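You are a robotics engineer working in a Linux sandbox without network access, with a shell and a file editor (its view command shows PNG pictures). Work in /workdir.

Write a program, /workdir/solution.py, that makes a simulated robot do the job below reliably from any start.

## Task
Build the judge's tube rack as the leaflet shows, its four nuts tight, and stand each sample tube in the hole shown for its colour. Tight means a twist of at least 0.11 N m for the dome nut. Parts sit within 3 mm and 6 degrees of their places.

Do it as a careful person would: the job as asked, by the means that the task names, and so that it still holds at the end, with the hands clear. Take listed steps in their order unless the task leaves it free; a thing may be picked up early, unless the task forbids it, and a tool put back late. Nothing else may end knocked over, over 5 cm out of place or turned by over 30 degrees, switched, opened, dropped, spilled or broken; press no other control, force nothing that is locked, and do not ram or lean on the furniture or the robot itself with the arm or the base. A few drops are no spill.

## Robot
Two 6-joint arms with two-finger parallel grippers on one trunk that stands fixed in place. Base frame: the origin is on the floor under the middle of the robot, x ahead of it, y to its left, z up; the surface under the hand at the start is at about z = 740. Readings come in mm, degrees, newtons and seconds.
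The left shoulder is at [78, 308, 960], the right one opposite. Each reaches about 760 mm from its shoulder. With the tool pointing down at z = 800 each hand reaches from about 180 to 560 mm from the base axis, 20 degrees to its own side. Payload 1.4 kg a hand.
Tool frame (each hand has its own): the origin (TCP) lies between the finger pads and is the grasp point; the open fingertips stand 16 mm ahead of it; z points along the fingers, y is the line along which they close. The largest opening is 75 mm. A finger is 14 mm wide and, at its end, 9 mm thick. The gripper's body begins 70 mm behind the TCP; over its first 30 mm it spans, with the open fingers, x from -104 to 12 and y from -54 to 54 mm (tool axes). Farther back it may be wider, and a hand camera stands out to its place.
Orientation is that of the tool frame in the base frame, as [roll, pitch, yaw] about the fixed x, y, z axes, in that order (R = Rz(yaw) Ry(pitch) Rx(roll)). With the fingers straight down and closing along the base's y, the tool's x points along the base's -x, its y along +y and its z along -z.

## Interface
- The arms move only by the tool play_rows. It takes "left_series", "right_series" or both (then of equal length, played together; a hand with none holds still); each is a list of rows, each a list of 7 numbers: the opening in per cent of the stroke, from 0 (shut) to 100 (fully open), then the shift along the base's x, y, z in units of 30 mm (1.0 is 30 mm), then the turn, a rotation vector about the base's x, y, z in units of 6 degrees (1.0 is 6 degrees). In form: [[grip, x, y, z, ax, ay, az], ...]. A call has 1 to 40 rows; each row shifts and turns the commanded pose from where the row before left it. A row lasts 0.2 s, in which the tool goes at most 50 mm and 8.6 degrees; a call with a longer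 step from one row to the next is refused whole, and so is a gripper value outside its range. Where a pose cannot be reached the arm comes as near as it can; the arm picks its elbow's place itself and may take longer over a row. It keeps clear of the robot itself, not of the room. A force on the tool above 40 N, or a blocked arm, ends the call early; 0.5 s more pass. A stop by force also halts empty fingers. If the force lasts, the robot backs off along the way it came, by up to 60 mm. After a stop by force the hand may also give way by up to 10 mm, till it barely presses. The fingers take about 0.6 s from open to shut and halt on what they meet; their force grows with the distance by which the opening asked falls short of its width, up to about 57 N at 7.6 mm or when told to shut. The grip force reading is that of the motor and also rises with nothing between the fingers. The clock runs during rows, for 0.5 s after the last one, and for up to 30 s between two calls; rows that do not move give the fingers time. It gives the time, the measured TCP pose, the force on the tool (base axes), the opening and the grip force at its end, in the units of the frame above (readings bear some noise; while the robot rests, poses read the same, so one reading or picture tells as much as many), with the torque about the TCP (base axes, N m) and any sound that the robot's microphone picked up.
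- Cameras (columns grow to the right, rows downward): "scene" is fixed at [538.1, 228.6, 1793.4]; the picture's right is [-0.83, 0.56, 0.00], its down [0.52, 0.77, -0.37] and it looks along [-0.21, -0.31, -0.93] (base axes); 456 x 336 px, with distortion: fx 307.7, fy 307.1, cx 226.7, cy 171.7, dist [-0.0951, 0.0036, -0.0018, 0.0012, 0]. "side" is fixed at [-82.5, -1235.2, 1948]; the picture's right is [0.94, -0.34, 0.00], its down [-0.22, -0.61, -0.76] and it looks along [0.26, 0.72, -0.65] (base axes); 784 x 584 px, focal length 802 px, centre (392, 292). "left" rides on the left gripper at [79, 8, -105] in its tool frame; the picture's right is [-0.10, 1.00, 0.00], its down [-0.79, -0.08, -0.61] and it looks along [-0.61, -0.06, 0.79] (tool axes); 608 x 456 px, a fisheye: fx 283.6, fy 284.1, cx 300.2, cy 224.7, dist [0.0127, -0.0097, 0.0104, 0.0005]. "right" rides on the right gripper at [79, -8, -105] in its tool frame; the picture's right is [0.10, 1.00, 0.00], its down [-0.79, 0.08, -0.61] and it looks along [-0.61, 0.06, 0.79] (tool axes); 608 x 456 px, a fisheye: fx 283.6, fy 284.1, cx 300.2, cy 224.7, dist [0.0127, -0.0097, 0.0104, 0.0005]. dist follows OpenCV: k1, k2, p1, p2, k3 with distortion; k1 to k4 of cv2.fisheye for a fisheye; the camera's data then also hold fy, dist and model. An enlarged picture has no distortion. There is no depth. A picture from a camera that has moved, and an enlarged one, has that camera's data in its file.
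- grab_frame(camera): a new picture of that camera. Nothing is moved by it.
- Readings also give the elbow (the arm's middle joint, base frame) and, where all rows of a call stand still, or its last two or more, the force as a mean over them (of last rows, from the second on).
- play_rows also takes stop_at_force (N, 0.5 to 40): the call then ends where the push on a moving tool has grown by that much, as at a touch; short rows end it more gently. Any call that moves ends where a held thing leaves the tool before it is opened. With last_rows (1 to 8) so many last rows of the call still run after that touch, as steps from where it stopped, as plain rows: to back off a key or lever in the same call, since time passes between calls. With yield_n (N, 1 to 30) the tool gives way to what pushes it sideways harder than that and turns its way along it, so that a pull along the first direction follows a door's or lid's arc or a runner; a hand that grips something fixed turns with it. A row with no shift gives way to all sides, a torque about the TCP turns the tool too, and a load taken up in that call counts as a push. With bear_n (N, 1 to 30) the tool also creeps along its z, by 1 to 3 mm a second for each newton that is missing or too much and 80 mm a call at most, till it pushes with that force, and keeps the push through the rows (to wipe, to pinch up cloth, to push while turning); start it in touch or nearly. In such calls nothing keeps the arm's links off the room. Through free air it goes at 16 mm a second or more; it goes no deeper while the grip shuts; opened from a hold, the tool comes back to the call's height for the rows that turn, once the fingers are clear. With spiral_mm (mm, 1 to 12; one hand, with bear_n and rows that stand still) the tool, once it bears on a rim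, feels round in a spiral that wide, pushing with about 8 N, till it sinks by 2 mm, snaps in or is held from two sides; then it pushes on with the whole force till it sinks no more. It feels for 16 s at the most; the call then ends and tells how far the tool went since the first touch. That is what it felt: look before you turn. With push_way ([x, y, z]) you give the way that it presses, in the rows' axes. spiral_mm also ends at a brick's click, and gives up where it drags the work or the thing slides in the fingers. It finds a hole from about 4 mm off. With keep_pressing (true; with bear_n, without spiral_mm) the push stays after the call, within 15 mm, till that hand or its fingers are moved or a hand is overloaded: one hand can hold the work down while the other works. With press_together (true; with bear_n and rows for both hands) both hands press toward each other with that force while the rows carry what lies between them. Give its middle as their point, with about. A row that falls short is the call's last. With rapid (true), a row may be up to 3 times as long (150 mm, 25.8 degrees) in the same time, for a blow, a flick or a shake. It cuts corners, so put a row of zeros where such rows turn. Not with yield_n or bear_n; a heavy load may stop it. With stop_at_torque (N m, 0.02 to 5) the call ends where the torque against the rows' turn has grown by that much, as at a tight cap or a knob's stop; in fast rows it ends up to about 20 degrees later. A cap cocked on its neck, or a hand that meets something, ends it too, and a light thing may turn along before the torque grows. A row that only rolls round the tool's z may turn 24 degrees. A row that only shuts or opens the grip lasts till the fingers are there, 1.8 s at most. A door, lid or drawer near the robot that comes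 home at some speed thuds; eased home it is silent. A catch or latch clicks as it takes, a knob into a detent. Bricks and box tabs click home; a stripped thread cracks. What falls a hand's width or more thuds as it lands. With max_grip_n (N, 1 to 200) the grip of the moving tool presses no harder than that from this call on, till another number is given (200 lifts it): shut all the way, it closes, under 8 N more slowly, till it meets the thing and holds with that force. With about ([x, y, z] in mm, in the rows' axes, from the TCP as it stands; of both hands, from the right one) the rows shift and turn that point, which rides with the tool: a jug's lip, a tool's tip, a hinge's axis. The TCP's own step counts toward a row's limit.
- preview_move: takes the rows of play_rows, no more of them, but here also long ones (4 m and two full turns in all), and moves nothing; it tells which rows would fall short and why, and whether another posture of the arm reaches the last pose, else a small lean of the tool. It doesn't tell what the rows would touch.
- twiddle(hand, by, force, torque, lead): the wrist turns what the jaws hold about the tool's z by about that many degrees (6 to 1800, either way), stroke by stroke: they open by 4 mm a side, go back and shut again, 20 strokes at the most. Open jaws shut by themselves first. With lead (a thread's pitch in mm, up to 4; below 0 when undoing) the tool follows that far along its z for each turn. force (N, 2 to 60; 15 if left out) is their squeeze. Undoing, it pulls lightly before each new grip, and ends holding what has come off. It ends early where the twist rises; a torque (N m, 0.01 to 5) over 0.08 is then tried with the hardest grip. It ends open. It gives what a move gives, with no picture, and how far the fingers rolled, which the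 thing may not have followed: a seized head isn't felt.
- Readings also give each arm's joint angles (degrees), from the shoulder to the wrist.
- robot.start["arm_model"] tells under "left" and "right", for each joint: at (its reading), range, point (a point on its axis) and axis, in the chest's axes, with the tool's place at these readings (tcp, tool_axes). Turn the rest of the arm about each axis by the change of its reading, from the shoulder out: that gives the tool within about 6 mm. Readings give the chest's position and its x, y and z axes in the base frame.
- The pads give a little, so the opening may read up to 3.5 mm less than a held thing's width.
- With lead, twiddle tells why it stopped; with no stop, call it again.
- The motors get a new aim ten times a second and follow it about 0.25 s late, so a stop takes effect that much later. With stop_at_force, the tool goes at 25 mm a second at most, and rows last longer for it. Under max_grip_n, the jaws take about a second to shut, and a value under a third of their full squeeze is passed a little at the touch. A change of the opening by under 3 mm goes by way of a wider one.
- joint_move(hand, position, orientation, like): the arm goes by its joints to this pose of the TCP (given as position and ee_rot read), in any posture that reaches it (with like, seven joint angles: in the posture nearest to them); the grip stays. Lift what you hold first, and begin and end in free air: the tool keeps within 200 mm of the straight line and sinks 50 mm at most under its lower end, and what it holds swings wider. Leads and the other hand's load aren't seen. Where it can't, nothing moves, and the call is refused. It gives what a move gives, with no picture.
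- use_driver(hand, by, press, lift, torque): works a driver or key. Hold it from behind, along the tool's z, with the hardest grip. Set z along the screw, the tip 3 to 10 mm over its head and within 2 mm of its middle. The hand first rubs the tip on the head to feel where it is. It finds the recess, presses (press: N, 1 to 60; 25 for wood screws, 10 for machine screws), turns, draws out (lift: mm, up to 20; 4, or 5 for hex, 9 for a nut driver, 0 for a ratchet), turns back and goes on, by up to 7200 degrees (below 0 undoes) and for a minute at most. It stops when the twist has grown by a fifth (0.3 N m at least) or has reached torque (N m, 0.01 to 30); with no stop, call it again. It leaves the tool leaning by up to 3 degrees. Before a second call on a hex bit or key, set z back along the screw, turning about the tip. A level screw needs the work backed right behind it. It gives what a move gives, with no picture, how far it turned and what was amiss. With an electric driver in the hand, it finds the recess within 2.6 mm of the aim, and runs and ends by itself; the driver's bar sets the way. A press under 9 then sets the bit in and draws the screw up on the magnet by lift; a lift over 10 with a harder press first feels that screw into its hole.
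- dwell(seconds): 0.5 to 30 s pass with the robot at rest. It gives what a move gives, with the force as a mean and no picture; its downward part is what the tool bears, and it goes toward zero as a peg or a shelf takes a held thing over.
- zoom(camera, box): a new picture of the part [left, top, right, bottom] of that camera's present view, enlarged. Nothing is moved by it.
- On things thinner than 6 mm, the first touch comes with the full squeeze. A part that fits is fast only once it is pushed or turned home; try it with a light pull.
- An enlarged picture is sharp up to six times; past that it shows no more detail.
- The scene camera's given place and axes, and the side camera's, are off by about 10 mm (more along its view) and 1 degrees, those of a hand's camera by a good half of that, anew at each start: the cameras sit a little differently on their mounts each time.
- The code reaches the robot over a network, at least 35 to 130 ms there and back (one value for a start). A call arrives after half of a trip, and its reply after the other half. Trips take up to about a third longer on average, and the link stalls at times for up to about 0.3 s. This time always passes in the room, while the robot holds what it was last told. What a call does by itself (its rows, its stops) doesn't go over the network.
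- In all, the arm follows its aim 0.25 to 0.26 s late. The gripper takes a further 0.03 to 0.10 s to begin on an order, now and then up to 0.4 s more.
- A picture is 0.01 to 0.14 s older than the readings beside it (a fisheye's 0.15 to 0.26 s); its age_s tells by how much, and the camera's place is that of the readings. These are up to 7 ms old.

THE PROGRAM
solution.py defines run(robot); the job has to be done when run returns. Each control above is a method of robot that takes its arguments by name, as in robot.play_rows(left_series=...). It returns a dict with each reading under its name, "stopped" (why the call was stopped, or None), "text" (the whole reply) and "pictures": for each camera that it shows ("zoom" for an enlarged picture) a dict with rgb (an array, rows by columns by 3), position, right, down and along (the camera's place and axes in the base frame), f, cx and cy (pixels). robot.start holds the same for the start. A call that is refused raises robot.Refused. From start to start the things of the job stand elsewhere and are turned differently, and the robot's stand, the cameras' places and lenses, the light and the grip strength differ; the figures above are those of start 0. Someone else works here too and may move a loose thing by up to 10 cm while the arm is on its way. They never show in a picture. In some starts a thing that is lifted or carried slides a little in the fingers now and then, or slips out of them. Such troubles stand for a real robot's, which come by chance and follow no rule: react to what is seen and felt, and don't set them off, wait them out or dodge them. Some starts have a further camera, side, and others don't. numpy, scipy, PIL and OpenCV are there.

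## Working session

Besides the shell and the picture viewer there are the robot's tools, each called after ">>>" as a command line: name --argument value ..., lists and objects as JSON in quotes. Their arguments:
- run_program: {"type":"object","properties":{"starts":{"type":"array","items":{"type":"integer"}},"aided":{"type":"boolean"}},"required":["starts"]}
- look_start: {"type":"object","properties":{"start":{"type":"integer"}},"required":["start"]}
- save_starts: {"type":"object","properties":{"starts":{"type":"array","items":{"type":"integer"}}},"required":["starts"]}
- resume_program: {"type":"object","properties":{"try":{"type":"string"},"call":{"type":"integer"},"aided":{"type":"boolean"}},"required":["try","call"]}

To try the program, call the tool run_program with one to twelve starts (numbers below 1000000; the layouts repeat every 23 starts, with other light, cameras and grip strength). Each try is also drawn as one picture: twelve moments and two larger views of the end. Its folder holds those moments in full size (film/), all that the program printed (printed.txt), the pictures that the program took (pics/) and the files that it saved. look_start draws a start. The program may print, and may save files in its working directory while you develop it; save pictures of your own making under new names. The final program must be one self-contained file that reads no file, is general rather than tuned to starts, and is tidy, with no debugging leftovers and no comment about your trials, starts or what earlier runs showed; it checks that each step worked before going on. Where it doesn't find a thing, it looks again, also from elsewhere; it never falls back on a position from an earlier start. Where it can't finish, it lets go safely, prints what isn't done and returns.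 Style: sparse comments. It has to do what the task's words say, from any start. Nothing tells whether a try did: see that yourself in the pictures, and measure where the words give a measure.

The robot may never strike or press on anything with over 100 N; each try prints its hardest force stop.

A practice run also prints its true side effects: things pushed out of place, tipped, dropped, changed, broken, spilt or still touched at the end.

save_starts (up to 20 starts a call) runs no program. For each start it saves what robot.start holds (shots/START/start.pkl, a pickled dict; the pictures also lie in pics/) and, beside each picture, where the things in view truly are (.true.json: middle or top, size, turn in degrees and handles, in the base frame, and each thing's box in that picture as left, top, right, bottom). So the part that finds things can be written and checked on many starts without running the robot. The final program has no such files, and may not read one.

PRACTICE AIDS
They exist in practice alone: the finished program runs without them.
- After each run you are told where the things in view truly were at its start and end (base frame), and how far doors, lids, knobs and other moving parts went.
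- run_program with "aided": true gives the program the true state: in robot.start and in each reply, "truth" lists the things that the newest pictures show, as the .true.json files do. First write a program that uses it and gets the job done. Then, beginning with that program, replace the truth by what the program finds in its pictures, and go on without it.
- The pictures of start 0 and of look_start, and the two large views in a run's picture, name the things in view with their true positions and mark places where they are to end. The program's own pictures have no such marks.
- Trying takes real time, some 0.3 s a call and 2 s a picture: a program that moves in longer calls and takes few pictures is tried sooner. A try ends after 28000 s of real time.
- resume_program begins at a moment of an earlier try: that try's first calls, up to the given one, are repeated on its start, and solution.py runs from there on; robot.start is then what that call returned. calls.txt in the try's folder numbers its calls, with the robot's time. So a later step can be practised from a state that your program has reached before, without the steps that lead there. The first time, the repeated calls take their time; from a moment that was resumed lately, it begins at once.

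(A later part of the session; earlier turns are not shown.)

```bash
cd /workdir; cat src/f_find.py src/g_scene.py
```

```text
# ---------------------------------------------------------------- finding things

CELL = 1.5
MAP_SHAPE = round(np.ptp(MAP_X) / CELL), round(np.ptp(MAP_Y) / CELL)
HUES = {"red": 0, "yellow": 50, "green": 112, "blue": 222}


def mosaic(pictures, plane):
    """The median of the pictures on a plane, with the table at a grey of 150, and how many show each spot."""
    layers, count = np.empty((len(pictures), *MAP_SHAPE, 3), np.uint8), np.zeros(MAP_SHAPE, int)
    for layer, picture in zip(layers, pictures):
        view, shown = overhead(picture, plane, CELL)
        layer[:] = cv2.multiply(view, (*150 / table_colour(picture), 0))
        layer[~shown] = 255
        count += shown
    layers.sort(0, kind="stable")
    return np.take_along_axis(layers, np.maximum(count - 1, 0)[None, ..., None] // 2, 0)[0] * (count > 0)[..., None], count


def map_values(view, points):
    return sample(view, ((np.asarray(points)[None, :, :2] - (MAP_X[0], MAP_Y[0])) / CELL - 0.5)[..., ::-1])[0]


def peaks(score, least, distance):
    """Yields the places of a map's peaks, the highest first."""
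    score = score.copy()
    while score.max() > least:
        i, j = np.unravel_index(score.argmax(), score.shape)
        yield on_map((i, j), CELL), score[i, j]
        cv2.circle(score, (int(j), int(i)), round(distance / CELL), float(least), -1)


def find_board(view):
    for pose, length, width in rectangles(cork_coloured(view), CELL, BOARD_TOP):
        if abs(length - 200) < 25 and abs(width - 150) < 25:
            return Thing("board", flat(pose[:3, 3], wrap(yaw_of(pose) + 90 * DEG, np.pi)))
    return None


def find_slabs(view, count):
    """The base, known by its white label, and the plates."""
    dark = np.clip((110 - view.max(2).astype(np.float32)) / 50, 0, 1) * (count > 1)
    offsets = grid(*[np.arange(-60, 61) * CELL] * 2, (0,))
    scores, angles, slabs = np.zeros(MAP_SHAPE, np.float32), np.zeros(MAP_SHAPE), []
    for angle in np.arange(0, 180, 5) * DEG:
        x, y, _ = abs(offsets @ turn(EZ * angle)).T
        inside, around = (x < 72) & (y < 27), (x < 88) & (y < 43) & ((x > 78) | (y > 33))
        score = cv2.filter2D(dark, -1, np.float32(inside / inside.sum() - around / around.sum()).reshape(121, 121))
        angles[score > scores] = angle
        scores = np.maximum(score, scores)
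    for place, _ in itertools.islice(peaks(scores, 0.6, 62), 3):
        pose = flat((*place, BASE_TOP), angles[tuple(np.int32(np.round((place - on_map((0, 0), CELL)) / CELL)))])
        label = grid(np.arange(-26, 27, 2), np.arange(-41, -31), (0,))
        whites = [np.percentile(map_values(view, apply(pose, label * s)).min(1), 60) for s in (1, -1)]
        slabs.append((max(whites), pose @ flat((0, 0, 0), np.pi * np.argmax(whites))))
    return [Thing("base", pose) if white > 165 else Thing("plate", shifted(pose, EZ * (PLATE_TOP - BASE_TOP)))
            for white, pose in slabs]


def colour_maps(view):
    """For each cap colour, how surely each pixel has it."""
    hue, saturation, value = np.moveaxis(cv2.cvtColor(view.astype(np.float32), cv2.COLOR_RGB2HSV), 2, 0)
    strong = np.clip((saturation - 0.28) / 0.17, 0, 1) * (value > 45)
    return {name: strong * (abs(wrap(hue - HUES[name], 360)) < (10 if name == "yellow" else 15 if name == "red" else 35))
            for name in HUES}


def colour_scores(view):
    return {colour: cv2.GaussianBlur(likeness, (0, 0), 3.5 / CELL) - cv2.GaussianBlur(likeness, (0, 0), 14 / CELL)
            for colour, likeness in colour_maps(view).items()}


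def find_leaflet(view):
    """The middle of the leaflet's foot, with x pointing away from the robot."""
    red, green, blue = cv2.split(cv2.blur(view.astype(np.float32), (3, 3)))
    cream = np.clip((red - (green + blue) / 2 - 2) / 5, 0, 1) * (red < 1.25 * blue) * (green > 115)
    offsets = grid(np.arange(-45, 46) * CELL, np.arange(-145, 146) * CELL, (0,))
    best = (0.25, None)
    for angle in np.arange(-16, 17, 2) * DEG:
        x, y, _ = (offsets @ turn(EZ * angle)).T
        kernel = np.sign(x) * (abs(x) < 15) * (abs(y) < 212)
        score = cv2.filter2D(cream, -1, np.float32(kernel / np.sum(kernel > 0)).reshape(91, 291), borderType=cv2.BORDER_CONSTANT)
        score[:round(340 / CELL)] = 0
        for place, strength in itertools.islice(peaks(score, best[0], 1), 1):
            best = (strength, flat((*place, TABLE), angle))
    return best[1]


def read_map(pictures, leaflet):
    """The colour that the leaflet shows for each hole, or None."""
    plane = leaflet @ frame(R=turn(-EY * 66 * DEG)) @ frame((-200, 0, 0))
    scores = colour_scores(mosaic(pictures, plane)[0])
    dots = grid(np.arange(230, 285, 2), np.arange(-170, -60, 2), (0,))[:, None] + HOLES[:, [1, 0, 2]] * (1, -1, 0)
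    values = np.array([map_values(score, dots.reshape(-1, 3)).reshape(-1, 6) for score in scores.values()])
    values = values[:, values.max(0).sum(1).argmax()]
    return [list(scores)[k] for k in values.argmax(0)] if values.max(0).min() > 0.25 else None


def best_views(pictures, point, count, size=14):
    around = point + grid((-size, size), (-size, size), (0, 2 * size))
    showing = [p for p in pictures if p.shows(p.project(around)).all()]
    return sorted(showing, key=lambda p: norm(p.pose[:3, 3] - point))[:count]


def vote(pictures, pose, outline, reach):
    """Shifts an outline over the ground to where the pictures together bear it out best. Returns how well, and there."""
    if not pictures:
        return 0.0, pose
    shifts, total = grid(*[np.arange(-reach, reach + 0.1, 1.25)] * 2, (0,)), []
    for picture in pictures:
        rows = seen_from(picture, pose, outline)
        uv, normals = lay_over(picture, pose, rows)
        middle = apply(pose, rows[:, :3].mean(0))
        moved = uv + (picture.project(middle + shifts) - picture.project(middle))[:, None]
        blur = 0.8 if picture.lens is not None else max(1, round(0.4 * picture.scale(middle)))
        scores = agreement(picture.slopes(blur), moved, normals, rows[:, 9]).mean(1)
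        total.append((scores + cv2.dilate(scores.reshape(round(len(shifts) ** 0.5), -1), np.ones((3, 3))).ravel()) / 2)
    total = np.sort(total, 0)[len(total) // 4:].mean(0)
    return total.max(), shifted(pose, shifts[total.argmax()])


def find_tubes(pictures, leaflet):
    """Upright tubes, the surest first."""
    view, count = mosaic(pictures, level(TABLE + 116))
    tubes = []
    for colour, score in colour_scores(view).items():
        for place, strength in peaks(score * (count > 1), 0.4, 20):
            tube = Thing("tube", frame((*place, TABLE + 6)))
            views = [tube.channel(p) for p in best_views(pictures, tube.place + EZ * 95, 6)]
            if views and apply(inv(leaflet), tube.place)[0] < 0:
                tube.colour = colour
                tube.score, tube.pose = vote(views, tube.pose, tube.outline, 4)
                tubes.append(tube)
    return sorted(tubes, key=lambda tube: -tube.score)


def resting_poses(kind, lying):
    """The ways in which a small part can rest on the ground at the origin."""
    if not lying:
        return [flat((0, 0, 0), a * DEG) for a in (range(0, 60, 15) if kind == "nut" else (0,))]
    length, radius = SIZES[kind]
    side = frame((-length / 2, 0, radius), turn(EY * 90 * DEG) @ turn(EZ * 30 * DEG * (kind == "nut")))
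    return [flat((0, 0, 0), a * DEG) @ side for a in range(0, 180 if kind in ("short", "long") else 360, 10 if kind == "long" else 20)]


def guesses(pictures, place, reach, lying):
    """For each kind of small part, how well it would explain the pictures of a place, and in which pose."""
    return {kind: max((vote(pictures, shifted(pose, place), OUTLINES[kind], reach) for pose in resting_poses(kind, lying)),
                      key=lambda guess: guess[0]) for kind in ("short", "long", "nut")}


def dark_spots(view, allowed):
    grey = cv2.GaussianBlur(view.mean(2, dtype=np.float32), (0, 0), 1.0)
    around = cv2.morphologyEx(grey, cv2.MORPH_CLOSE, cv2.getStructuringElement(cv2.MORPH_ELLIPSE, (17, 17)))
    return list(itertools.islice(peaks(cv2.GaussianBlur((around - grey) * allowed, (0, 0), 2.2), 7, 13), 60))


def region(points):
    cells = (np.asarray(points)[:, :2] - (MAP_X[0], MAP_Y[0])) / CELL - 0.5
    return cv2.fillConvexPoly(np.zeros(MAP_SHAPE, np.uint8), cv2.convexHull(np.int32(np.round(cells[:, ::-1]))), 1) > 0


def corners(pose, x, y):
    return apply(pose, grid((-x, x), (-y, y), (0,)))


def table_top(view):
    """Where the map shows the table's top."""
    plain = cv2.morphologyEx(np.uint8(abs(view - np.float32(156)).max(2) < 25), cv2.MORPH_OPEN, np.ones((9, 9)))
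    contour = max(cv2.findContours(plain, cv2.RETR_EXTERNAL, cv2.CHAIN_APPROX_SIMPLE)[0], key=cv2.contourArea)
    return region(on_map(contour[:, 0, ::-1], CELL))


def best_guess(guessed):
    """The kind that some guesses point to. A short spacer's outline also fits the foot of the other parts."""
    if guessed["long"][0] > max(0.44, guessed["short"][0] - 0.12):
        return "long"
    return "nut" if guessed["nut"][0] > guessed["short"][0] - 0.035 else "short"


def find_parts(pictures, table, board, covers):
    """What may be spacers and nuts, the surest first. covers holds the corners of all that hides the ground."""
    pictures = [copy.copy(picture) for picture in pictures]
    for picture in pictures:
        picture.free = picture.free.copy()
        for points in covers:
            if apply(inv(picture.pose), points)[:, 2].max() > 0:
                picture.hide(points)
    grounds = [(TABLE, table & ~region(corners(board.pose, 75, 100)) if board else table)]
    if board:
        pegs = np.any([region(corners(board.pose @ frame(peg), 6, 6)) for peg in PEGS], 0)
        grounds.append((BOARD_TOP, region(corners(board.pose, 73, 98)) & ~pegs))
    spots = []
    for z, allowed in grounds:
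        view, count = mosaic(pictures, level(z + 1))
        view[count == 0] = 130
        spots += [(strength, np.r_[place, z]) for place, strength in dark_spots(view, allowed & (count > 0))]
    parts = []
    for strength, place in sorted(spots, key=lambda spot: -spot[0]):
        views = best_views(pictures, place, 7, 4)
        if not views or any(norm((part.place - place)[:2]) < 17 and part.score > 0.6 for part in parts):
            continue
        if vote(views[:4], frame(place), OUTLINES["short"], 5)[0] + strength / 200 > 0.45:
            guessed = guesses(views, place, 5, False)
            part = Thing(best_guess(guessed), guessed[best_guess(guessed)][1])
            part.score = guessed[part.kind][0] + min(strength, 45) / 150 - 0.2 / len(views)
            parts.append(part)
    parts.sort(key=lambda part: -part.score)
    return [part for i, part in enumerate(parts) if all(norm(part.place - other.place) > 14 for other in parts[:i])]


# ---------------------------------------------------------------- the scene

STEPS = [("short", RODS), ("plate", [EZ * 18]), ("long", RODS + EZ * 18), ("plate", [EZ * 60]),
         ("nut", RODS + EZ * 60), ("tube", HOLES)]
SMALL = ("short", "long", "nut")


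def crosses_slab(camera, points, z):
    """Whether the line of sight to each point meets a slab of the rack at that height, and whether before the point."""
    t = (z - camera[2]) / np.where(points[:, 2] == camera[2], 1e-6, points[:, 2] - camera[2])
    hit = camera + t[:, None] * (points - camera)
    return (abs(hit[:, 0]) < 75) & (abs(hit[:, 1]) < 30) & (t > 0), t < 1


class Rack(Thing):
    """The base, with the parts built onto it posed in its own axes."""

    def __init__(self, pose):
        super().__init__("base", pose)
        self.parts = []

    @property
    def decks(self):
        return [0.0] + [part.place[2] for part in self.parts if part.kind == "plate"]

    def open_seats(self):
        """The kind of part that comes next, and the places that still lack one."""
        for kind, seats in STEPS:
            seats = [seat for seat in seats if not any(part.kind == kind and norm(part.place - seat) < 1 for part in self.parts)]
            if seats:
                return kind, sorted(seats, key=lambda seat: abs(seat[0]) * 10 - apply(self.pose, seat)[0])
        return None, []

    def bare_from(self, rod):
        return max([0] + [part.points[:, 2].max() for part in self.parts
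                          if part.kind == "plate" or norm((part.place - rod)[:2]) < 1])

    def outline(self, camera):
        rows = [label_outline(camera)]
        rows += [side_edges(camera, rod, 2.45, self.bare_from(rod) + 2, ROD_TIP - 2, 0, 5) for rod in RODS
                 if self.bare_from(rod) < ROD_TIP - 6]
        rows += [side_edges(camera, part.place, 6, 2, 36, 0, 6) for part in self.parts if part.kind == "long"]
        rows = np.vstack(rows)
        for z in self.decks[1:]:
            rows = rows[~np.all(crosses_slab(camera, rows[:, :3], z), 0)]
        for deck in self.decks:
            rim = moved_outline(lambda eye: slab_outline(SLAB, eye, 4 if deck else 8), frame(EZ * deck))(camera)
            rim = rim[(rim[:, 1] > -28) | (abs(rim[:, 0]) > 42) | (deck > 0)]
            for z in set(self.decks) - {deck}:
                rim = rim[~crosses_slab(camera, rim[:, :3], z)[0]]
            rows = np.vstack([rows, rim])
        return rows

    def raise_on(self, relief, without, spared):
        """Draws the rack into a relief, but for some of its parts and the rod at a spared place."""
        relief.block(corners(self.pose, 74, 29), BASE_TOP + self.decks[-1])
        relief.block(apply(self.pose, grid((-30, 30), (-43, -29), (0,))), BASE_TOP - 2)
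        for rod in RODS:
            if spared is None or norm((rod - spared)[:2]) > 1:
                relief.post(apply(self.pose, rod), 2.5, BASE_TOP + ROD_TIP)
        for part in self.parts:
            if part not in without:
                relief.block(apply(self.pose, part.points), BASE_TOP + part.points[:, 2].max())


class Scene:
    """What is known of the table."""

    def __init__(self):
        self.board = self.leaflet = self.rack = self.colours = self.table = None
        self.stand, self.block, self.loose, self.leads = [], [], [], []

    def wanted(self, kind):
        return COUNTS[kind] - sum(part.kind == kind for part in self.rack.parts)

    def ground(self, place):
        on_board = self.board and np.all(abs(apply(inv(self.board.pose), place)[:2]) < (75, 100))
        return BOARD_TOP if on_board else TABLE

    def relief(self, *without, spared=None):
        relief = Relief()
        if self.board:
            relief.block(corners(self.board.pose, 75, 100), BOARD_TOP)
            for peg in PEGS:
                relief.post(apply(self.board.pose, peg), 1.5, BOARD_TOP + 11)
        if self.leaflet is not None:
            for depth in range(0, 140, 7):
                relief.block(apply(self.leaflet, grid((depth - 2, 200), (-218, 218), (0,))), TABLE + 10 + 2.2 * depth)
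        for points in self.stand + self.block + [thing.points for thing in self.loose if thing not in without]:
            relief.block(points, points[:, 2].max())
        if self.rack and self.rack not in without:
            self.rack.raise_on(relief, without, spared)
        return relief

    def covers(self):
        """The corners of what hides the table."""
        hiding = [thing.points for thing in self.loose + [self.rack] if thing.kind in ("base", "plate", "tube")]
        hiding += [apply(self.rack.pose, part.points) for part in self.rack.parts]
        hiding += [apply(self.rack.pose, grid((-32, 32), (-45, -29), (-11, -2)))]
        return hiding + [np.vstack(pieces) for pieces in (self.stand, self.block) if pieces]

    def note_stand(self, plates):
        if len(plates) == 2 and abs(norm(plates[0].place - plates[1].place) - 90) < 8:
            middle = frame((plates[0].place + plates[1].place) / 2, plates[0].pose[:3, :3])
            self.stand = [apply(middle, grid(x, y, z)) for x, y, z in (
                ((-55, -41), (-83, 83), (-18, -4)), ((41, 55), (-83, 83), (-18, -4)), ((-41, 41), (-8, 8), (-18, -12)))]

    def note_block(self, tubes):
        if len(tubes) == 6:
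            middle, sides, angle = cv2.minAreaRect(np.float32([tube.place[:2] for tube in tubes]))
            if max(sides) < 115:
                x, y = np.array(sides) / 2 + 25
                self.block = [apply(flat((*middle, TABLE), angle * DEG), grid((-x, x), (-y, y), (0, 42)))]

    def take_in_slabs(self, pictures):
        """Finds the board, the base and the loose plates. Returns them."""
        view, count = mosaic(pictures, level(750))
        self.board = find_board(view) or self.board
        slabs = find_slabs(view, count)
        if self.rack and self.rack.parts:
            tops = find_slabs(*mosaic(pictures, level(BASE_TOP + self.rack.decks[-1] - 1)))
            trials = [flat((*top.place[:2], BASE_TOP), yaw_of(top.pose) + half) for top in tops for half in (0, np.pi)]
            votes = [vote(best_views(pictures, pose[:3, 3], 5), pose, self.rack.outline, 6) for pose in trials + [self.rack.pose]
                     if pose[:3, 0] @ self.rack.pose[:3, 0] > 0]
            self.rack.pose = max(votes, key=lambda v: v[0])[1]
        else:
            self.rack = next((Rack(slab.pose) for slab in slabs if slab.kind == "base"), None)
        if not self.rack:
            return []
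        plates = [slab for slab in slabs if slab.kind == "plate" and norm(slab.place - self.rack.place) > 50]
        self.loose = plates[:self.wanted("plate")]
        for plate in self.loose:
            heights = [frame((*plate.place[:2], z), plate.pose[:3, :3]) for z in (PLATE_TOP, self.ground(plate.place) + 4)]
            plate.pose = max((vote(best_views(pictures, plate.place, 6), pose, OUTLINES["slab"], 8) for pose in heights),
                             key=lambda v: v[0])[1]
        return [mark for mark in (self.board, self.rack) if mark] + self.loose

    def take_in_rest(self, pictures):
        view = mosaic(pictures, level(TABLE + 1))[0]
        if self.leaflet is None or self.colours is None:
            self.leaflet = find_leaflet(view)
            if self.leaflet is None:
                return
            self.colours = read_map(pictures, self.leaflet)
        self.note_stand(self.loose)
        tubes = [tube for tube in find_tubes(pictures, self.leaflet) if tube.score > 0.15
                 and np.any(abs(apply(inv(self.rack.pose), tube.place)[:2]) > (74, 29))][:self.wanted("tube")]
        self.note_block(tubes)
        self.loose += tubes
        self.table = table_top(view) & ~region(apply(self.leaflet, grid((-6, 300), (-220, 220), (0,))))
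        parts = find_parts(pictures, self.table & ~region(corners(self.rack.pose, 76, 31)), self.board, self.covers())
        for part in parts:
            part.score -= 0.25 * (not self.on_table(part.place[None], 25)[0])
        parts.sort(key=lambda part: -part.score)
        count = sum(self.wanted(kind) for kind in SMALL)
        self.loose += parts[:count]
        self.leads = parts[count:count + 6]

    def on_table(self, points, margin):
        inside = cv2.distanceTransform(np.uint8(np.pad(self.table, 1)), cv2.DIST_L2, 3)[1:-1, 1:-1] * CELL
        return map_values(inside, points) > margin

    def complete(self):
        if not self.rack or not self.colours:
            return False
        found = [sum(thing.kind in kinds for thing in self.loose) for kinds in (("plate",), ("tube",), SMALL)]
        return found == [self.wanted("plate"), self.wanted("tube"), sum(map(self.wanted, SMALL))]
```

```bash
cd /workdir; sed -n 1,225p src/b_vision.py | sed -n 100,225p
```

```text
    rows = np.empty((len(points), 10))
    rows[:, :3], rows[:, 3:6], rows[:, 6:9], rows[:, 9] = points, along, outward, sign
    return rows


def line_edge(a, b, outward, sign=0, spacing=3.0):
    a, b = np.array(a, float), np.array(b, float)
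    n = max(2, round(norm(b - a) / spacing))
    return edge(a + np.outer((np.arange(n) + 0.5) / n, b - a), unit(b - a), outward, sign)


def circle_edge(centre, radius, count, sign=0):
    a = (np.arange(count) + 0.5) * 2 * np.pi / count
    out = np.c_[np.cos(a), np.sin(a), 0 * a]
    return edge(centre + out * abs(radius), cross(EZ, out), out * np.sign(radius), sign)


def faces_camera(rows, camera):
    return np.sum((camera - rows[:, :3]) * rows[:, 6:9], 1) > 0


def rectangle_edge(x, y, z, sign, spacing=3.0):
    return np.vstack([line_edge((s * x, 1 - y, z), (s * x, y - 1, z), s * EX, sign, spacing) for s in (1, -1)]
                     + [line_edge((1 - x, s * y, z), (x - 1, s * y, z), s * EY, sign, spacing) for s in (1, -1)])


def slab_outline(rows, camera, thickness):
    rows = rows.copy()
    rows[faces_camera(rows, camera), 2] -= thickness
    return rows


def side_edges(camera, centre, radius, low, high, sign=0, spacing=1.5):
    """The two sides of an upright cylinder."""
    d = (camera - centre) * (1, 1, 0)
    if norm(d) < 1.5 * radius:
        return np.zeros((0, 10))
    spread = np.arccos(radius / norm(d))
    outs = [turn(EZ * s * spread) @ unit(d) for s in (1, -1)]
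    return np.vstack([line_edge(centre + radius * out + EZ * low, centre + radius * out + EZ * high, out, sign, spacing)
                      for out in outs])


def ball_edge(camera, centre, radius, count):
    view = unit(camera - centre)
    across = unit(cross(view, EZ + 1e-3 * EX))
    rows = circle_edge(np.zeros(3), radius, count)
    rows[:, :9] = (rows[:, :9].reshape(-1, 3) @ [across, cross(view, across), view]).reshape(-1, 9)
    rows[:, :3] += centre
    return rows


RODS = grid((-63.0, 63.0), (-19.0, 19.0), (0.0,))
HOLES = grid((-32.0, 0.0, 32.0), (-14.5, 14.5), (0.0,))
PEGS = grid((-50.0, 0.0), (-75.0, -25.0, 25.0, 75.0), (0.0,))
BOARD_TOP, BASE_TOP, PLATE_TOP, ROD_TIP = TABLE + 8, TABLE + 11, TABLE + 18, 68.0
SLAB = rectangle_edge(74, 29, 0, 1)
PLATE = np.vstack([SLAB] + [circle_edge(c, -9, 16, 1) for c in HOLES] + [circle_edge(c, -3.25, 8, 1) for c in RODS])
FINGER = np.array([(8.47, 15.64, -35.65), (7.72, 6.88, -12.58), (6.69, 2.73, 16.08), (5.68, 0.22, 16.47),
                   (-6.44, -0.19, 14.01), (-36.08, 1.0, -21.25)])


def board_outline(camera):
    return rectangle_edge(75, 100, 0, 1, 5)


def cap_outline(camera):
    rows = [side_edges(camera, np.zeros(3), 8.5, 99, 111, 1)]
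    for z, end_shows in ((98, camera[2] < 98), (112, camera[2] > 112)):
        rim = circle_edge(EZ * z, 8.5, 28, 1)
        rows.append(rim[faces_camera(rim, camera) != end_shows])
    return np.vstack(rows)


def plate_outline(camera):
    return slab_outline(PLATE, camera, 4)


def label_outline(camera):
    rows = line_edge((-29, -29, -2), (29, -29, -2), EY, -1, 2)
    if camera[1] > -29:
        rows[:, 2] = 0
    return rows


def base_outline(camera):
    rim = slab_outline(SLAB, camera, 8)
    rim = rim[(rim[:, 1] > -28) | (abs(rim[:, 0]) > 42)]
    rods = [side_edges(camera, c, 2.45, 2, ROD_TIP - 2, 0, 6) for c in RODS]
    return np.vstack([rim, label_outline(camera)] + rods)


def tip_outline(camera):
    shoulder = circle_edge(-1.25 * EZ, 2.45, 16)
    return np.vstack([side_edges(camera, np.zeros(3), 2.45, -7, -1.5, 0, 0.8), circle_edge(np.zeros(3), 1.25, 12),
                      shoulder[~faces_camera(shoulder, camera)]])


def spacer_outline(camera, length):
    rows = [side_edges(camera, np.zeros(3), 6, 1, length - 1, 0, length / 9)]
    for z, end_shows in ((0, camera[2] < -10), (length, camera[2] > length + 10)):
        rim = circle_edge(EZ * z, 5.6 if end_shows else 6, 24)
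        rows += [rim, circle_edge(EZ * z, -3.8, 14)] if end_shows else [rim[faces_camera(rim, camera)]]
    return np.vstack(rows)


def nut_outline(camera):
    corners = np.array([turn(EZ * a * DEG)[:, 0] for a in range(0, 360, 60)]) * 8.6
    outs = unit(corners + np.roll(corners, -1, 0))
    shows, rows = outs @ camera > 7.5, []
    for i, (a, b) in enumerate(zip(corners, np.roll(corners, -1, 0))):
        rows += [line_edge(a + EZ * z, b + EZ * z, outs[i], 0, 1.8)
                 for z, end_shows in ((0, camera[2] < 0), (10.2, camera[2] > 10.2)) if end_shows or shows[i]]
        if shows[i] or shows[i - 1]:
            rows.append(line_edge(a + EZ, a + EZ * 9.2, unit(a), 0, 2.5))
    rows, centre = np.vstack(rows), EZ * 11.6
    rays, to_dome = unit(camera - rows[:, :3]), centre - rows[:, :3]
    rows = rows[(np.sum(to_dome * rays, 1) < 0) | (norm(cross(to_dome, rays), axis=1) > 6.9)]
    dome = ball_edge(camera, centre, 6.9, 30)
    return np.vstack([rows, dome[dome[:, 2] > 10.7]])


def finger_outline(opening):
    rows = []
    for s in (1, -1):
        corners = (FINGER + (0, opening / 2, 0)) * (1, s, 1)
```

```bash
cd /workdir; cat src/h_plan.py
```

```text
# ---------------------------------------------------------------- choosing grasps

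HALF_TURN = flat((0, 0, 0), np.pi)


class Hold:
    """A way of gripping a thing: the tool's pose in the thing's axes, and the thing's width between the fingers.

    A rough hold only serves to bring the thing nearer and to set it down as it was.
    """

    def __init__(self, point, axes, width, cost, force=25, pad=11, gaps=(18, 10), rough=False):
        self.tool = frame(point, axes) @ frame((0, 0, -pad))
        self.width, self.cost, self.force, self.gaps, self.rough = width, cost, force, gaps, rough

    def poses(self, thing):
        """The poses in which the thing may be taken to be."""
        stretched = thing.kind == "nut" and not thing.lying and self.tool[2, 2] > -0.6
        return alike(Thing("short", thing.pose) if stretched else thing)


def pad_height(lean, pad=11):
    """How far the middle of the pads is above the fingers' lowest corner."""
    return (16 - pad) * np.cos(lean * DEG) + 6.7 * abs(np.sin(lean * DEG))


def base_holds():
    """By a rod, with the fingers closing toward the weight."""
    return [Hold(rod + EZ * 50, facing(np.arctan2(rod[1], rod[0]) + (side + skew) * DEG, lean * DEG), 5,
                 abs(skew) / 15 + abs(lean - 30) / 40, 60, 6, (24,))
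            for rod in RODS for side in (90, -90) for skew in (0, -20, 20, -40, 40) for lean in (10, 30, 45)]


def plate_holds(depth):
    """Across its width, or by two of its large holes."""
    edges = [Hold((x, 0, pad_height(lean) - depth), facing(0, lean * DEG), 58, abs(lean) / 50 + abs(x) / 60, 40, gaps=(15,))
             for x in (0, -20) for lean in (-15, 0, 15, 30, 45)]
    return edges + [Hold((a + b) / 2, facing(np.arctan2(a[0] - b[0], b[1] - a[1]), lean * DEG), norm(a - b) - 18,
                         2.5 + abs(lean - 40) / 30 + 0.7 * (a[1] != b[1]), 40,
                         16 + (6.7 * np.sin(lean * DEG) - min(depth, 6)) / np.cos(lean * DEG), (13,))
                    for a, b in itertools.permutations(HOLES, 2) if a[0] - b[0] == 32 and a[1] + b[1] <= 0
                    for lean in (20, 35, 45, 52)]


def standing_holds(kind):
    """From above, and leaning ever farther out. At the end of its reach the hand rolls, to lift its camera off the table."""
    width, low = 2 * SIZES[kind][1], {"short": 3, "long": 24, "nut": 1.5, "tube": 99}[kind]
    options = [(lean, low, 11) for lean in (0, 12, 25, 36, 46, 54, -15, -28)]
    options += {"short": [(57, 6.5, 13)], "nut": [(56.5, 5, 13)], "long": [(61.5, 24, 13), (64, 29, 14)], "tube": [(62, 99, 11)]}[kind]
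    found = [Hold(EZ * (low + pad_height(lean, pad)), facing(0, lean * DEG), width, (lean / 45) ** 2 + pad - 11, pad=pad)
             for lean, low, pad in options]
    for (lean, roll), side in itertools.product(((58, 20), (60, 27), (61.5, 32), (63, 36), (64.3, 40), (66.5, 45)), (1, -1)):
        axes = facing(0, lean * DEG, side * roll * DEG)
        height = 0.3 + 18 * (kind == "long") - ((hand_points(width + 8) - EZ * 13.5) @ axes[2]).min()
        found += [Hold(EZ * height, axes, width, roll / 4, pad=13.5, gaps=(8,), rough=True)] * (kind != "tube")
    return found


def lying_holds(kind):
    """Slanting along the part, so that it can be stood up, or else from its side or its ends."""
    (length, radius), along = SIZES[kind], {"short": 8, "long": 29, "nut": 6, "tube": 102}[kind]
    found = [Hold((-np.sign(lean) * (1 + pad_height(90 - abs(lean)) - radius), 0, along), facing(0, lean * DEG), 2 * radius, 1)
             for lean in (-50, -42, -35, 53, 60)]
    for lean, ends in itertools.product((0, 25, 42, 54), (0, 1)[:1 + (kind != "tube")]):
        for heading in (90, -90) if ends else (0, 180):
            axes = turn(EY * 90 * DEG) @ facing(heading * DEG, lean * DEG)
            found.append(Hold((1 + pad_height(lean) - radius, 0, length / 2 if ends else min(along, 0.65 * length)), axes,
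                              length if ends else 2 * radius, 2 + ends + (lean / 45) ** 2, rough=True))
    return found


def holds(thing):
    if thing.kind == "base":
        return base_holds()
    if thing.kind == "plate":
        return plate_holds(7 if thing.place[2] > TABLE + 14 else 3.8)
    return lying_holds(thing.kind) if thing.lying else standing_holds(thing.kind)


def alike(thing):
    """The poses that look the same as a thing's own."""
    if thing.kind == "base":
        return [thing.pose]
    if thing.kind == "plate":
        return [thing.pose, thing.pose @ HALF_TURN]
    if thing.lying:
        spin = np.arctan2(thing.pose[2, 1], thing.pose[2, 0])
        ends = [np.eye(4), frame(EZ * SIZES[thing.kind][0], turn(EX * np.pi))][:1 + (thing.kind in ("short", "long"))]
        return [thing.pose @ flat((0, 0, 0), spin + half) @ end for half in (0, np.pi) for end in ends]
    spins = [a + off for a in range(0, 360, 60) for off in (-12, 0, 12)] if thing.kind == "nut" else range(0, 360, 10)
    return [thing.pose @ flat((0, 0, 0), a * DEG) for a in spins]


class Stance:
    """A thing's pose with a hand on it, what that costs, and how far above its seat the hand has to stop."""

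    def __init__(self, cost=np.inf, pose=None, opening=None, drop=0):
        self.cost, self.pose, self.opening, self.drop = cost, pose, opening, drop


def posture_cost(hand, M):
    q, short = hand.model.guess(M)
    room = joint_room(q) / DEG
    if short > -0.5 or room < 1:
        return np.inf, q
    shunned = sum(cost for other, cost in hand.shunned if abs(other - q).max() < 14 * DEG)
    return (max(0, 22 - room) / 14) ** 2 + max(0, 1 + short / 25) + 0.2 * norm(q[4:]) + shunned, q


def best_stance(hand, tool, poses, relief, openings, drops=(0,), limit=np.inf):
    """The cheapest of a thing's poses for a hand whose tool has a given pose in the thing's axes."""
    best = Stance(limit)
    for (cost, q), pose in sorted(((posture_cost(hand, pose @ tool), pose) for pose in poses), key=lambda option: option[0][0]):
        for drop, (k, opening) in itertools.product(drops, enumerate(openings)):
            extra = cost + drop / 25 + 0.8 * k
            if extra >= best.cost:
                continue
            margin = clearance(hand, q, relief, opening, tool=shifted(pose @ tool, EZ * drop), close=True)
            total = extra + {14: 0, 6: 0.3, 2: 1.2, 0: 3, -1: np.inf}[margin]
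            if total < best.cost and posture_cost(hand, shifted(pose @ tool, EZ * 75))[0] < 50:
                best = Stance(total, pose, opening, drop)
    return best if best.pose is not None else Stance()


class Goal:
    """Where a thing is to go: its pose, in the rack's axes if it goes there."""
    DROPS = {"short": (0, 15, 30, 45), "long": (0, 15), "tube": (1, 6, 12)}

    def __init__(self, scene, thing, pose, on_rack=False):
        self.scene, self.kind, self.local, self.on_rack = scene, thing.kind, pose, on_rack
        self.drops = self.DROPS.get(self.kind, (0,)) if on_rack else (0, 2, 4)
        self.relief = scene.relief(thing, spared=pose[:3, 3] if on_rack else None)

    @property
    def pose(self):
        return self.scene.rack.pose @ self.local if self.on_rack else self.local

    def stance(self, hand, tool, width, lying=False, limit=np.inf):
        if lying:
            side = flat((0, 0, 0), np.pi) @ frame((SIZES[self.kind][0] / 2, 0, SIZES[self.kind][1]), turn(-EY * 90 * DEG))
            poses = [self.pose @ flat((0, 0, 0), a * DEG) @ side for a in range(0, 360, 15)]
        else:
            poses = alike(Thing("short" if self.kind == "nut" else self.kind, self.pose))
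        slant = max(0, np.arccos(-tool[2, 2]) / DEG - 28) / 6 * (self.on_rack and self.kind in SMALL)
        stance = best_stance(hand, tool, poses, self.relief, [width + (20 if self.kind == "base" else 7)], self.drops, limit - slant)
        stance.cost += slant
        return stance


class Plan:
    def __init__(self, cost=np.inf, thing=None, hand=None, hold=None, pick=None, goal=None, end=None):
        self.cost, self.thing, self.hand, self.hold, self.pick, self.goal, self.end = cost, thing, hand, hold, pick, goal, end


def pickings(hands, thing, relief):
    """The ways of picking a thing up, the cheapest first."""
    found = []
    for hold, hand in itertools.product(holds(thing), hands):
        if norm((thing.middle - hand.root)[:2]) < 800:
            pick = best_stance(hand, hold.tool, hold.poses(thing), relief, [hold.width + gap for gap in hold.gaps])
            if pick.pose is not None:
                found.append(Plan(hold.cost + 0.3 * hand.parked + pick.cost, thing, hand, hold, pick))
    return sorted(found, key=lambda plan: plan.cost)


def plan_move(picks, goal, limit=np.inf):
    """The best of some ways of picking a thing up, to take it to its goal in one move."""
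    best = Plan(limit)
    for plan in picks:
        if plan.cost < best.cost and not (plan.hold.rough and goal.on_rack):
            end = goal.stance(plan.hand, plan.hold.tool, plan.hold.width, plan.hold.rough and plan.thing.lying, best.cost - plan.cost)
            if end.pose is not None:
                best = Plan(plan.cost + end.cost, plan.thing, plan.hand, plan.hold, plan.pick, goal, end)
    return best if best.hand else Plan()


@contextlib.contextmanager
def supposing(thing, pose):
    real, thing.pose = thing.pose, pose
    yield
    thing.pose = real


def spans(hands, points):
    """How far points are from each arm's shoulder, seen from above."""
    return np.array([norm((points - hand.root)[..., :2], axis=-1) for hand in hands])


def spaced(poses, count, distance):
    """The first of some poses on the table that differ from each other."""
    chosen = []
    while len(poses) and len(chosen) < count:
        chosen.append(poses[0])
        poses = poses[norm(poses[:, :2, 3] - poses[0, :2, 3], axis=1) + 100 * norm(poses[:, :2, 0] - poses[0, :2, 0], axis=1) > distance]
    return chosen


def free_spots(scene, hands, thing):
    """Poses in which a thing could be set down on the table within easy reach, the best first."""
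    spots, relief = grid(np.arange(250, 680, 15), np.arange(-450, 451, 15), (TABLE,)), scene.relief(thing)
    if thing.kind == "plate":
        poses = np.array([flat(spot + EZ * 4, a * DEG) for spot in spots[::2] for a in range(0, 180, 30)])
        room = relief.room(poses[:, None, :3, 3] + SLAB[::6, :3] @ poses[:, :3, :3].transpose(0, 2, 1)).min(1)
    else:
        poses = np.array([frame(spot) for spot in spots])
        room = relief.room(spots)
    places = poses[:, :3, 3]
    far = spans(hands, places)
    cost = np.maximum(75 - room, 0) / 15 + np.maximum(far.max(0) - 430, 0) / 60 + np.maximum(far.min(0) - 440, 0) / 30 \
        + np.maximum(320 - places[:, 0], 0) / 50
    usable = (room > (65 if thing.kind == "tube" else 24)) & scene.on_table(places, 100 if thing.kind == "plate" else 50)
    return spaced(poses[usable][cost[usable].argsort()], 30, 60)


def site_costs(hands, relief, poses):
    """How awkward it would be to build the rack in each of some poses, and how much room it would have."""
    def placed(points):
        return poses[:, None, :3, 3] + points @ poses[:, :3, :3].transpose(0, 2, 1)
    rods = placed(RODS)
    far = spans(hands, rods)
    room = relief.room(placed(np.vstack([box_points((-74, -29, 0), (74, 29, 1), 20), grid((-30, 0, 30), (-43,), (0,))]))).min(1)
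    tall = (relief.height(rods, 60) > TABLE + 80).mean(1)
    return (np.maximum(far.min(0).max(1) - 435, 0) / 14) ** 2 + np.maximum(far.max(0).mean(1) - 520, 0) / 45 + 2 * tall \
        + np.maximum(290 - rods[..., 0].min(1), 0) / 35 + np.maximum(50 - room, 0) / 25 + 0.7 * poses[:, 0, 0] ** 2, room


def plan_site(scene, hands):
    """A move of the base to where the hands can work on it much better, if there is one."""
    rack, relief = scene.rack, scene.relief(scene.rack)
    plates = [(plate, pickings(hands, plate, scene.relief(plate))) for plate in scene.loose if plate.kind == "plate"]

    def plates_cost(pose):
        with supposing(rack, pose):
            return sum(min(plan_move(picks, Goal(scene, plate, frame(EZ * 18), True)).cost, 9) for plate, picks in plates) / 2

    poses = np.array([flat(place, a * DEG) for place in grid(np.arange(250, 500, 12), np.arange(-400, 401, 15), (BASE_TOP,))
                      for a in range(0, 360, 15)])
    costs, room = np.hstack([site_costs(hands, relief, some) for some in np.array_split(poses, 20)])
    best = Plan(site_costs(hands, relief, rack.pose[None])[0][0] + plates_cost(rack.pose) - 1.5)
    usable = (room > 18) & scene.on_table(poses[:, :3, 3], 80) & (costs < best.cost)
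    picks = pickings(hands, rack, relief)
    for pose in spaced(poses[usable][costs[usable].argsort()], 60, 50):
        cost = site_costs(hands, relief, pose[None])[0][0] + apart(pose, rack.pose)[1] / 2
        plan = plan_move(picks, Goal(scene, rack, pose), best.cost - cost)
        plan.cost += cost + (plates_cost(pose) if plan.hand else 0)
        best = plan if plan.cost < best.cost else best
    return best


def plan_detour(scene, hands, thing, picks, goal=None):
    """A move of a thing to a free spot, from where it is easier to take to its goal."""
    best = Plan()
    for rank, spot in enumerate(free_spots(scene, hands, thing)):
        plan = plan_move(picks, Goal(scene, thing, spot), best.cost - rank / 3)
        if plan.hand and goal:
            with supposing(thing, plan.end.pose):
                plan.cost += min(plan_move(pickings(hands, thing, scene.relief(thing)), goal).cost, 30)
        plan.cost += rank / 3
        best = plan if plan.cost < best.cost else best
        if best.cost < picks[0].cost + 3 + rank / 2:
            break
    return best


def plan_part(scene, hands, pairs):
    """The best move toward getting one of some things onto its seat: straight there, or to a handier place first."""
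    picks = {thing: pickings(hands, thing, scene.relief(thing)) for thing in dict(pairs)}
    best = Plan()
    for rank, (thing, seat) in enumerate(pairs):
        if best.cost < 5 and not np.array_equal(seat, pairs[rank - 1][1]):
            break
        plan = plan_move(picks[thing], Goal(scene, thing, frame(seat), True), best.cost)
        best = plan if plan.hand else best
    for thing, seat in dict(pairs[::-1]).items():
        if picks[thing] and picks[thing][0].cost + 4 < best.cost and (thing.kind != "tube" or thing.lying):
            plan = plan_detour(scene, hands, thing, picks[thing], Goal(scene, thing, frame(seat), True))
            plan.cost += 2.5
            best = plan if plan.cost < best.cost else best
    return best if best.hand else plan_clearing(scene, hands, [thing for thing in picks if not picks[thing]])


def plan_clearing(scene, hands, things):
    """A move that takes a small part out of the way of one of some things."""
    for thing in things:
        others = sorted((other for other in scene.loose if other.kind in SMALL and other is not thing),
                        key=lambda other: norm(other.place - thing.place))
        for count, other in enumerate(others[:5], 1):
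            cleared = copy.copy(scene)
            cleared.loose = [kept for kept in scene.loose if kept not in others[:count]]
            picks = pickings(hands, thing, cleared.relief(thing)) and pickings(hands, other, scene.relief(other))
            if picks:
                return plan_detour(scene, hands, other, picks)
    return Plan()


def plan_view(scene, hands, point):
    """A hand and a pose from which its camera sees a point from near by."""
    relief, options = scene.relief(), []
    for hand, heading, lean, height in itertools.product(hands, range(0, 360, 20), (0, 20, 40, 55), (75, 110, 150)):
        M = frame(point + EZ * height, facing(heading * DEG, lean * DEG)) @ frame((0, 0, -lean / 2))
        cost, q = posture_cost(hand, M)
        options.append((cost + lean / 40 + height / 40 + 0.3 * hand.parked, hand, M, q))
    for cost, hand, M, q in sorted(options, key=lambda option: option[0]):
        sight = np.linspace(point + EZ * 12, apply(M, hand.model.mount[:3, 3]), 30)[4:]
        if cost < np.inf and clearance(hand, q, relief, 50, tool=M) == MARGINS[0] and relief.headroom(sight, 2) > 0:
            return hand, M
    raise Trouble("a place cannot be seen from near by")


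NUT_GAP = 24


def nut_grip(foot, heading, height):
    """The tool over a nut's seat, with the fingertips at a height above it."""
    return frame(foot + EZ * (16 + height), facing(heading))


def plan_strokes(scene, hands, nut):
    """The hand that can best turn a nut, and the first and last heading of its swing."""
    foot = apply(scene.rack.pose, nut.place)
    relief, best = scene.relief(*[part for part in scene.rack.parts if part.kind == "nut"], spared=nut.place), (-np.inf, None, 0, 0)
    for hand in hands:
        ahead, run = np.arctan2(*(foot - hand.root)[1::-1]), []
        for heading in ahead + np.arange(110, -111, -10) * DEG:
            M = nut_grip(foot, heading, 3)
            cost, q = posture_cost(hand, M)
            free = cost < 3.5 and clearance(hand, q, relief, NUT_GAP, tool=M, close=True) >= 0
            run = (run + [(heading, cost)])[-19:] if free else []
            worth = len(run) - 4 * np.mean([cost for _, cost in run] or [0])
            if len(run) > 6 and worth > best[0]:
                best = (worth, hand, run[0][0], run[-1][0])
    return best[1:]
```

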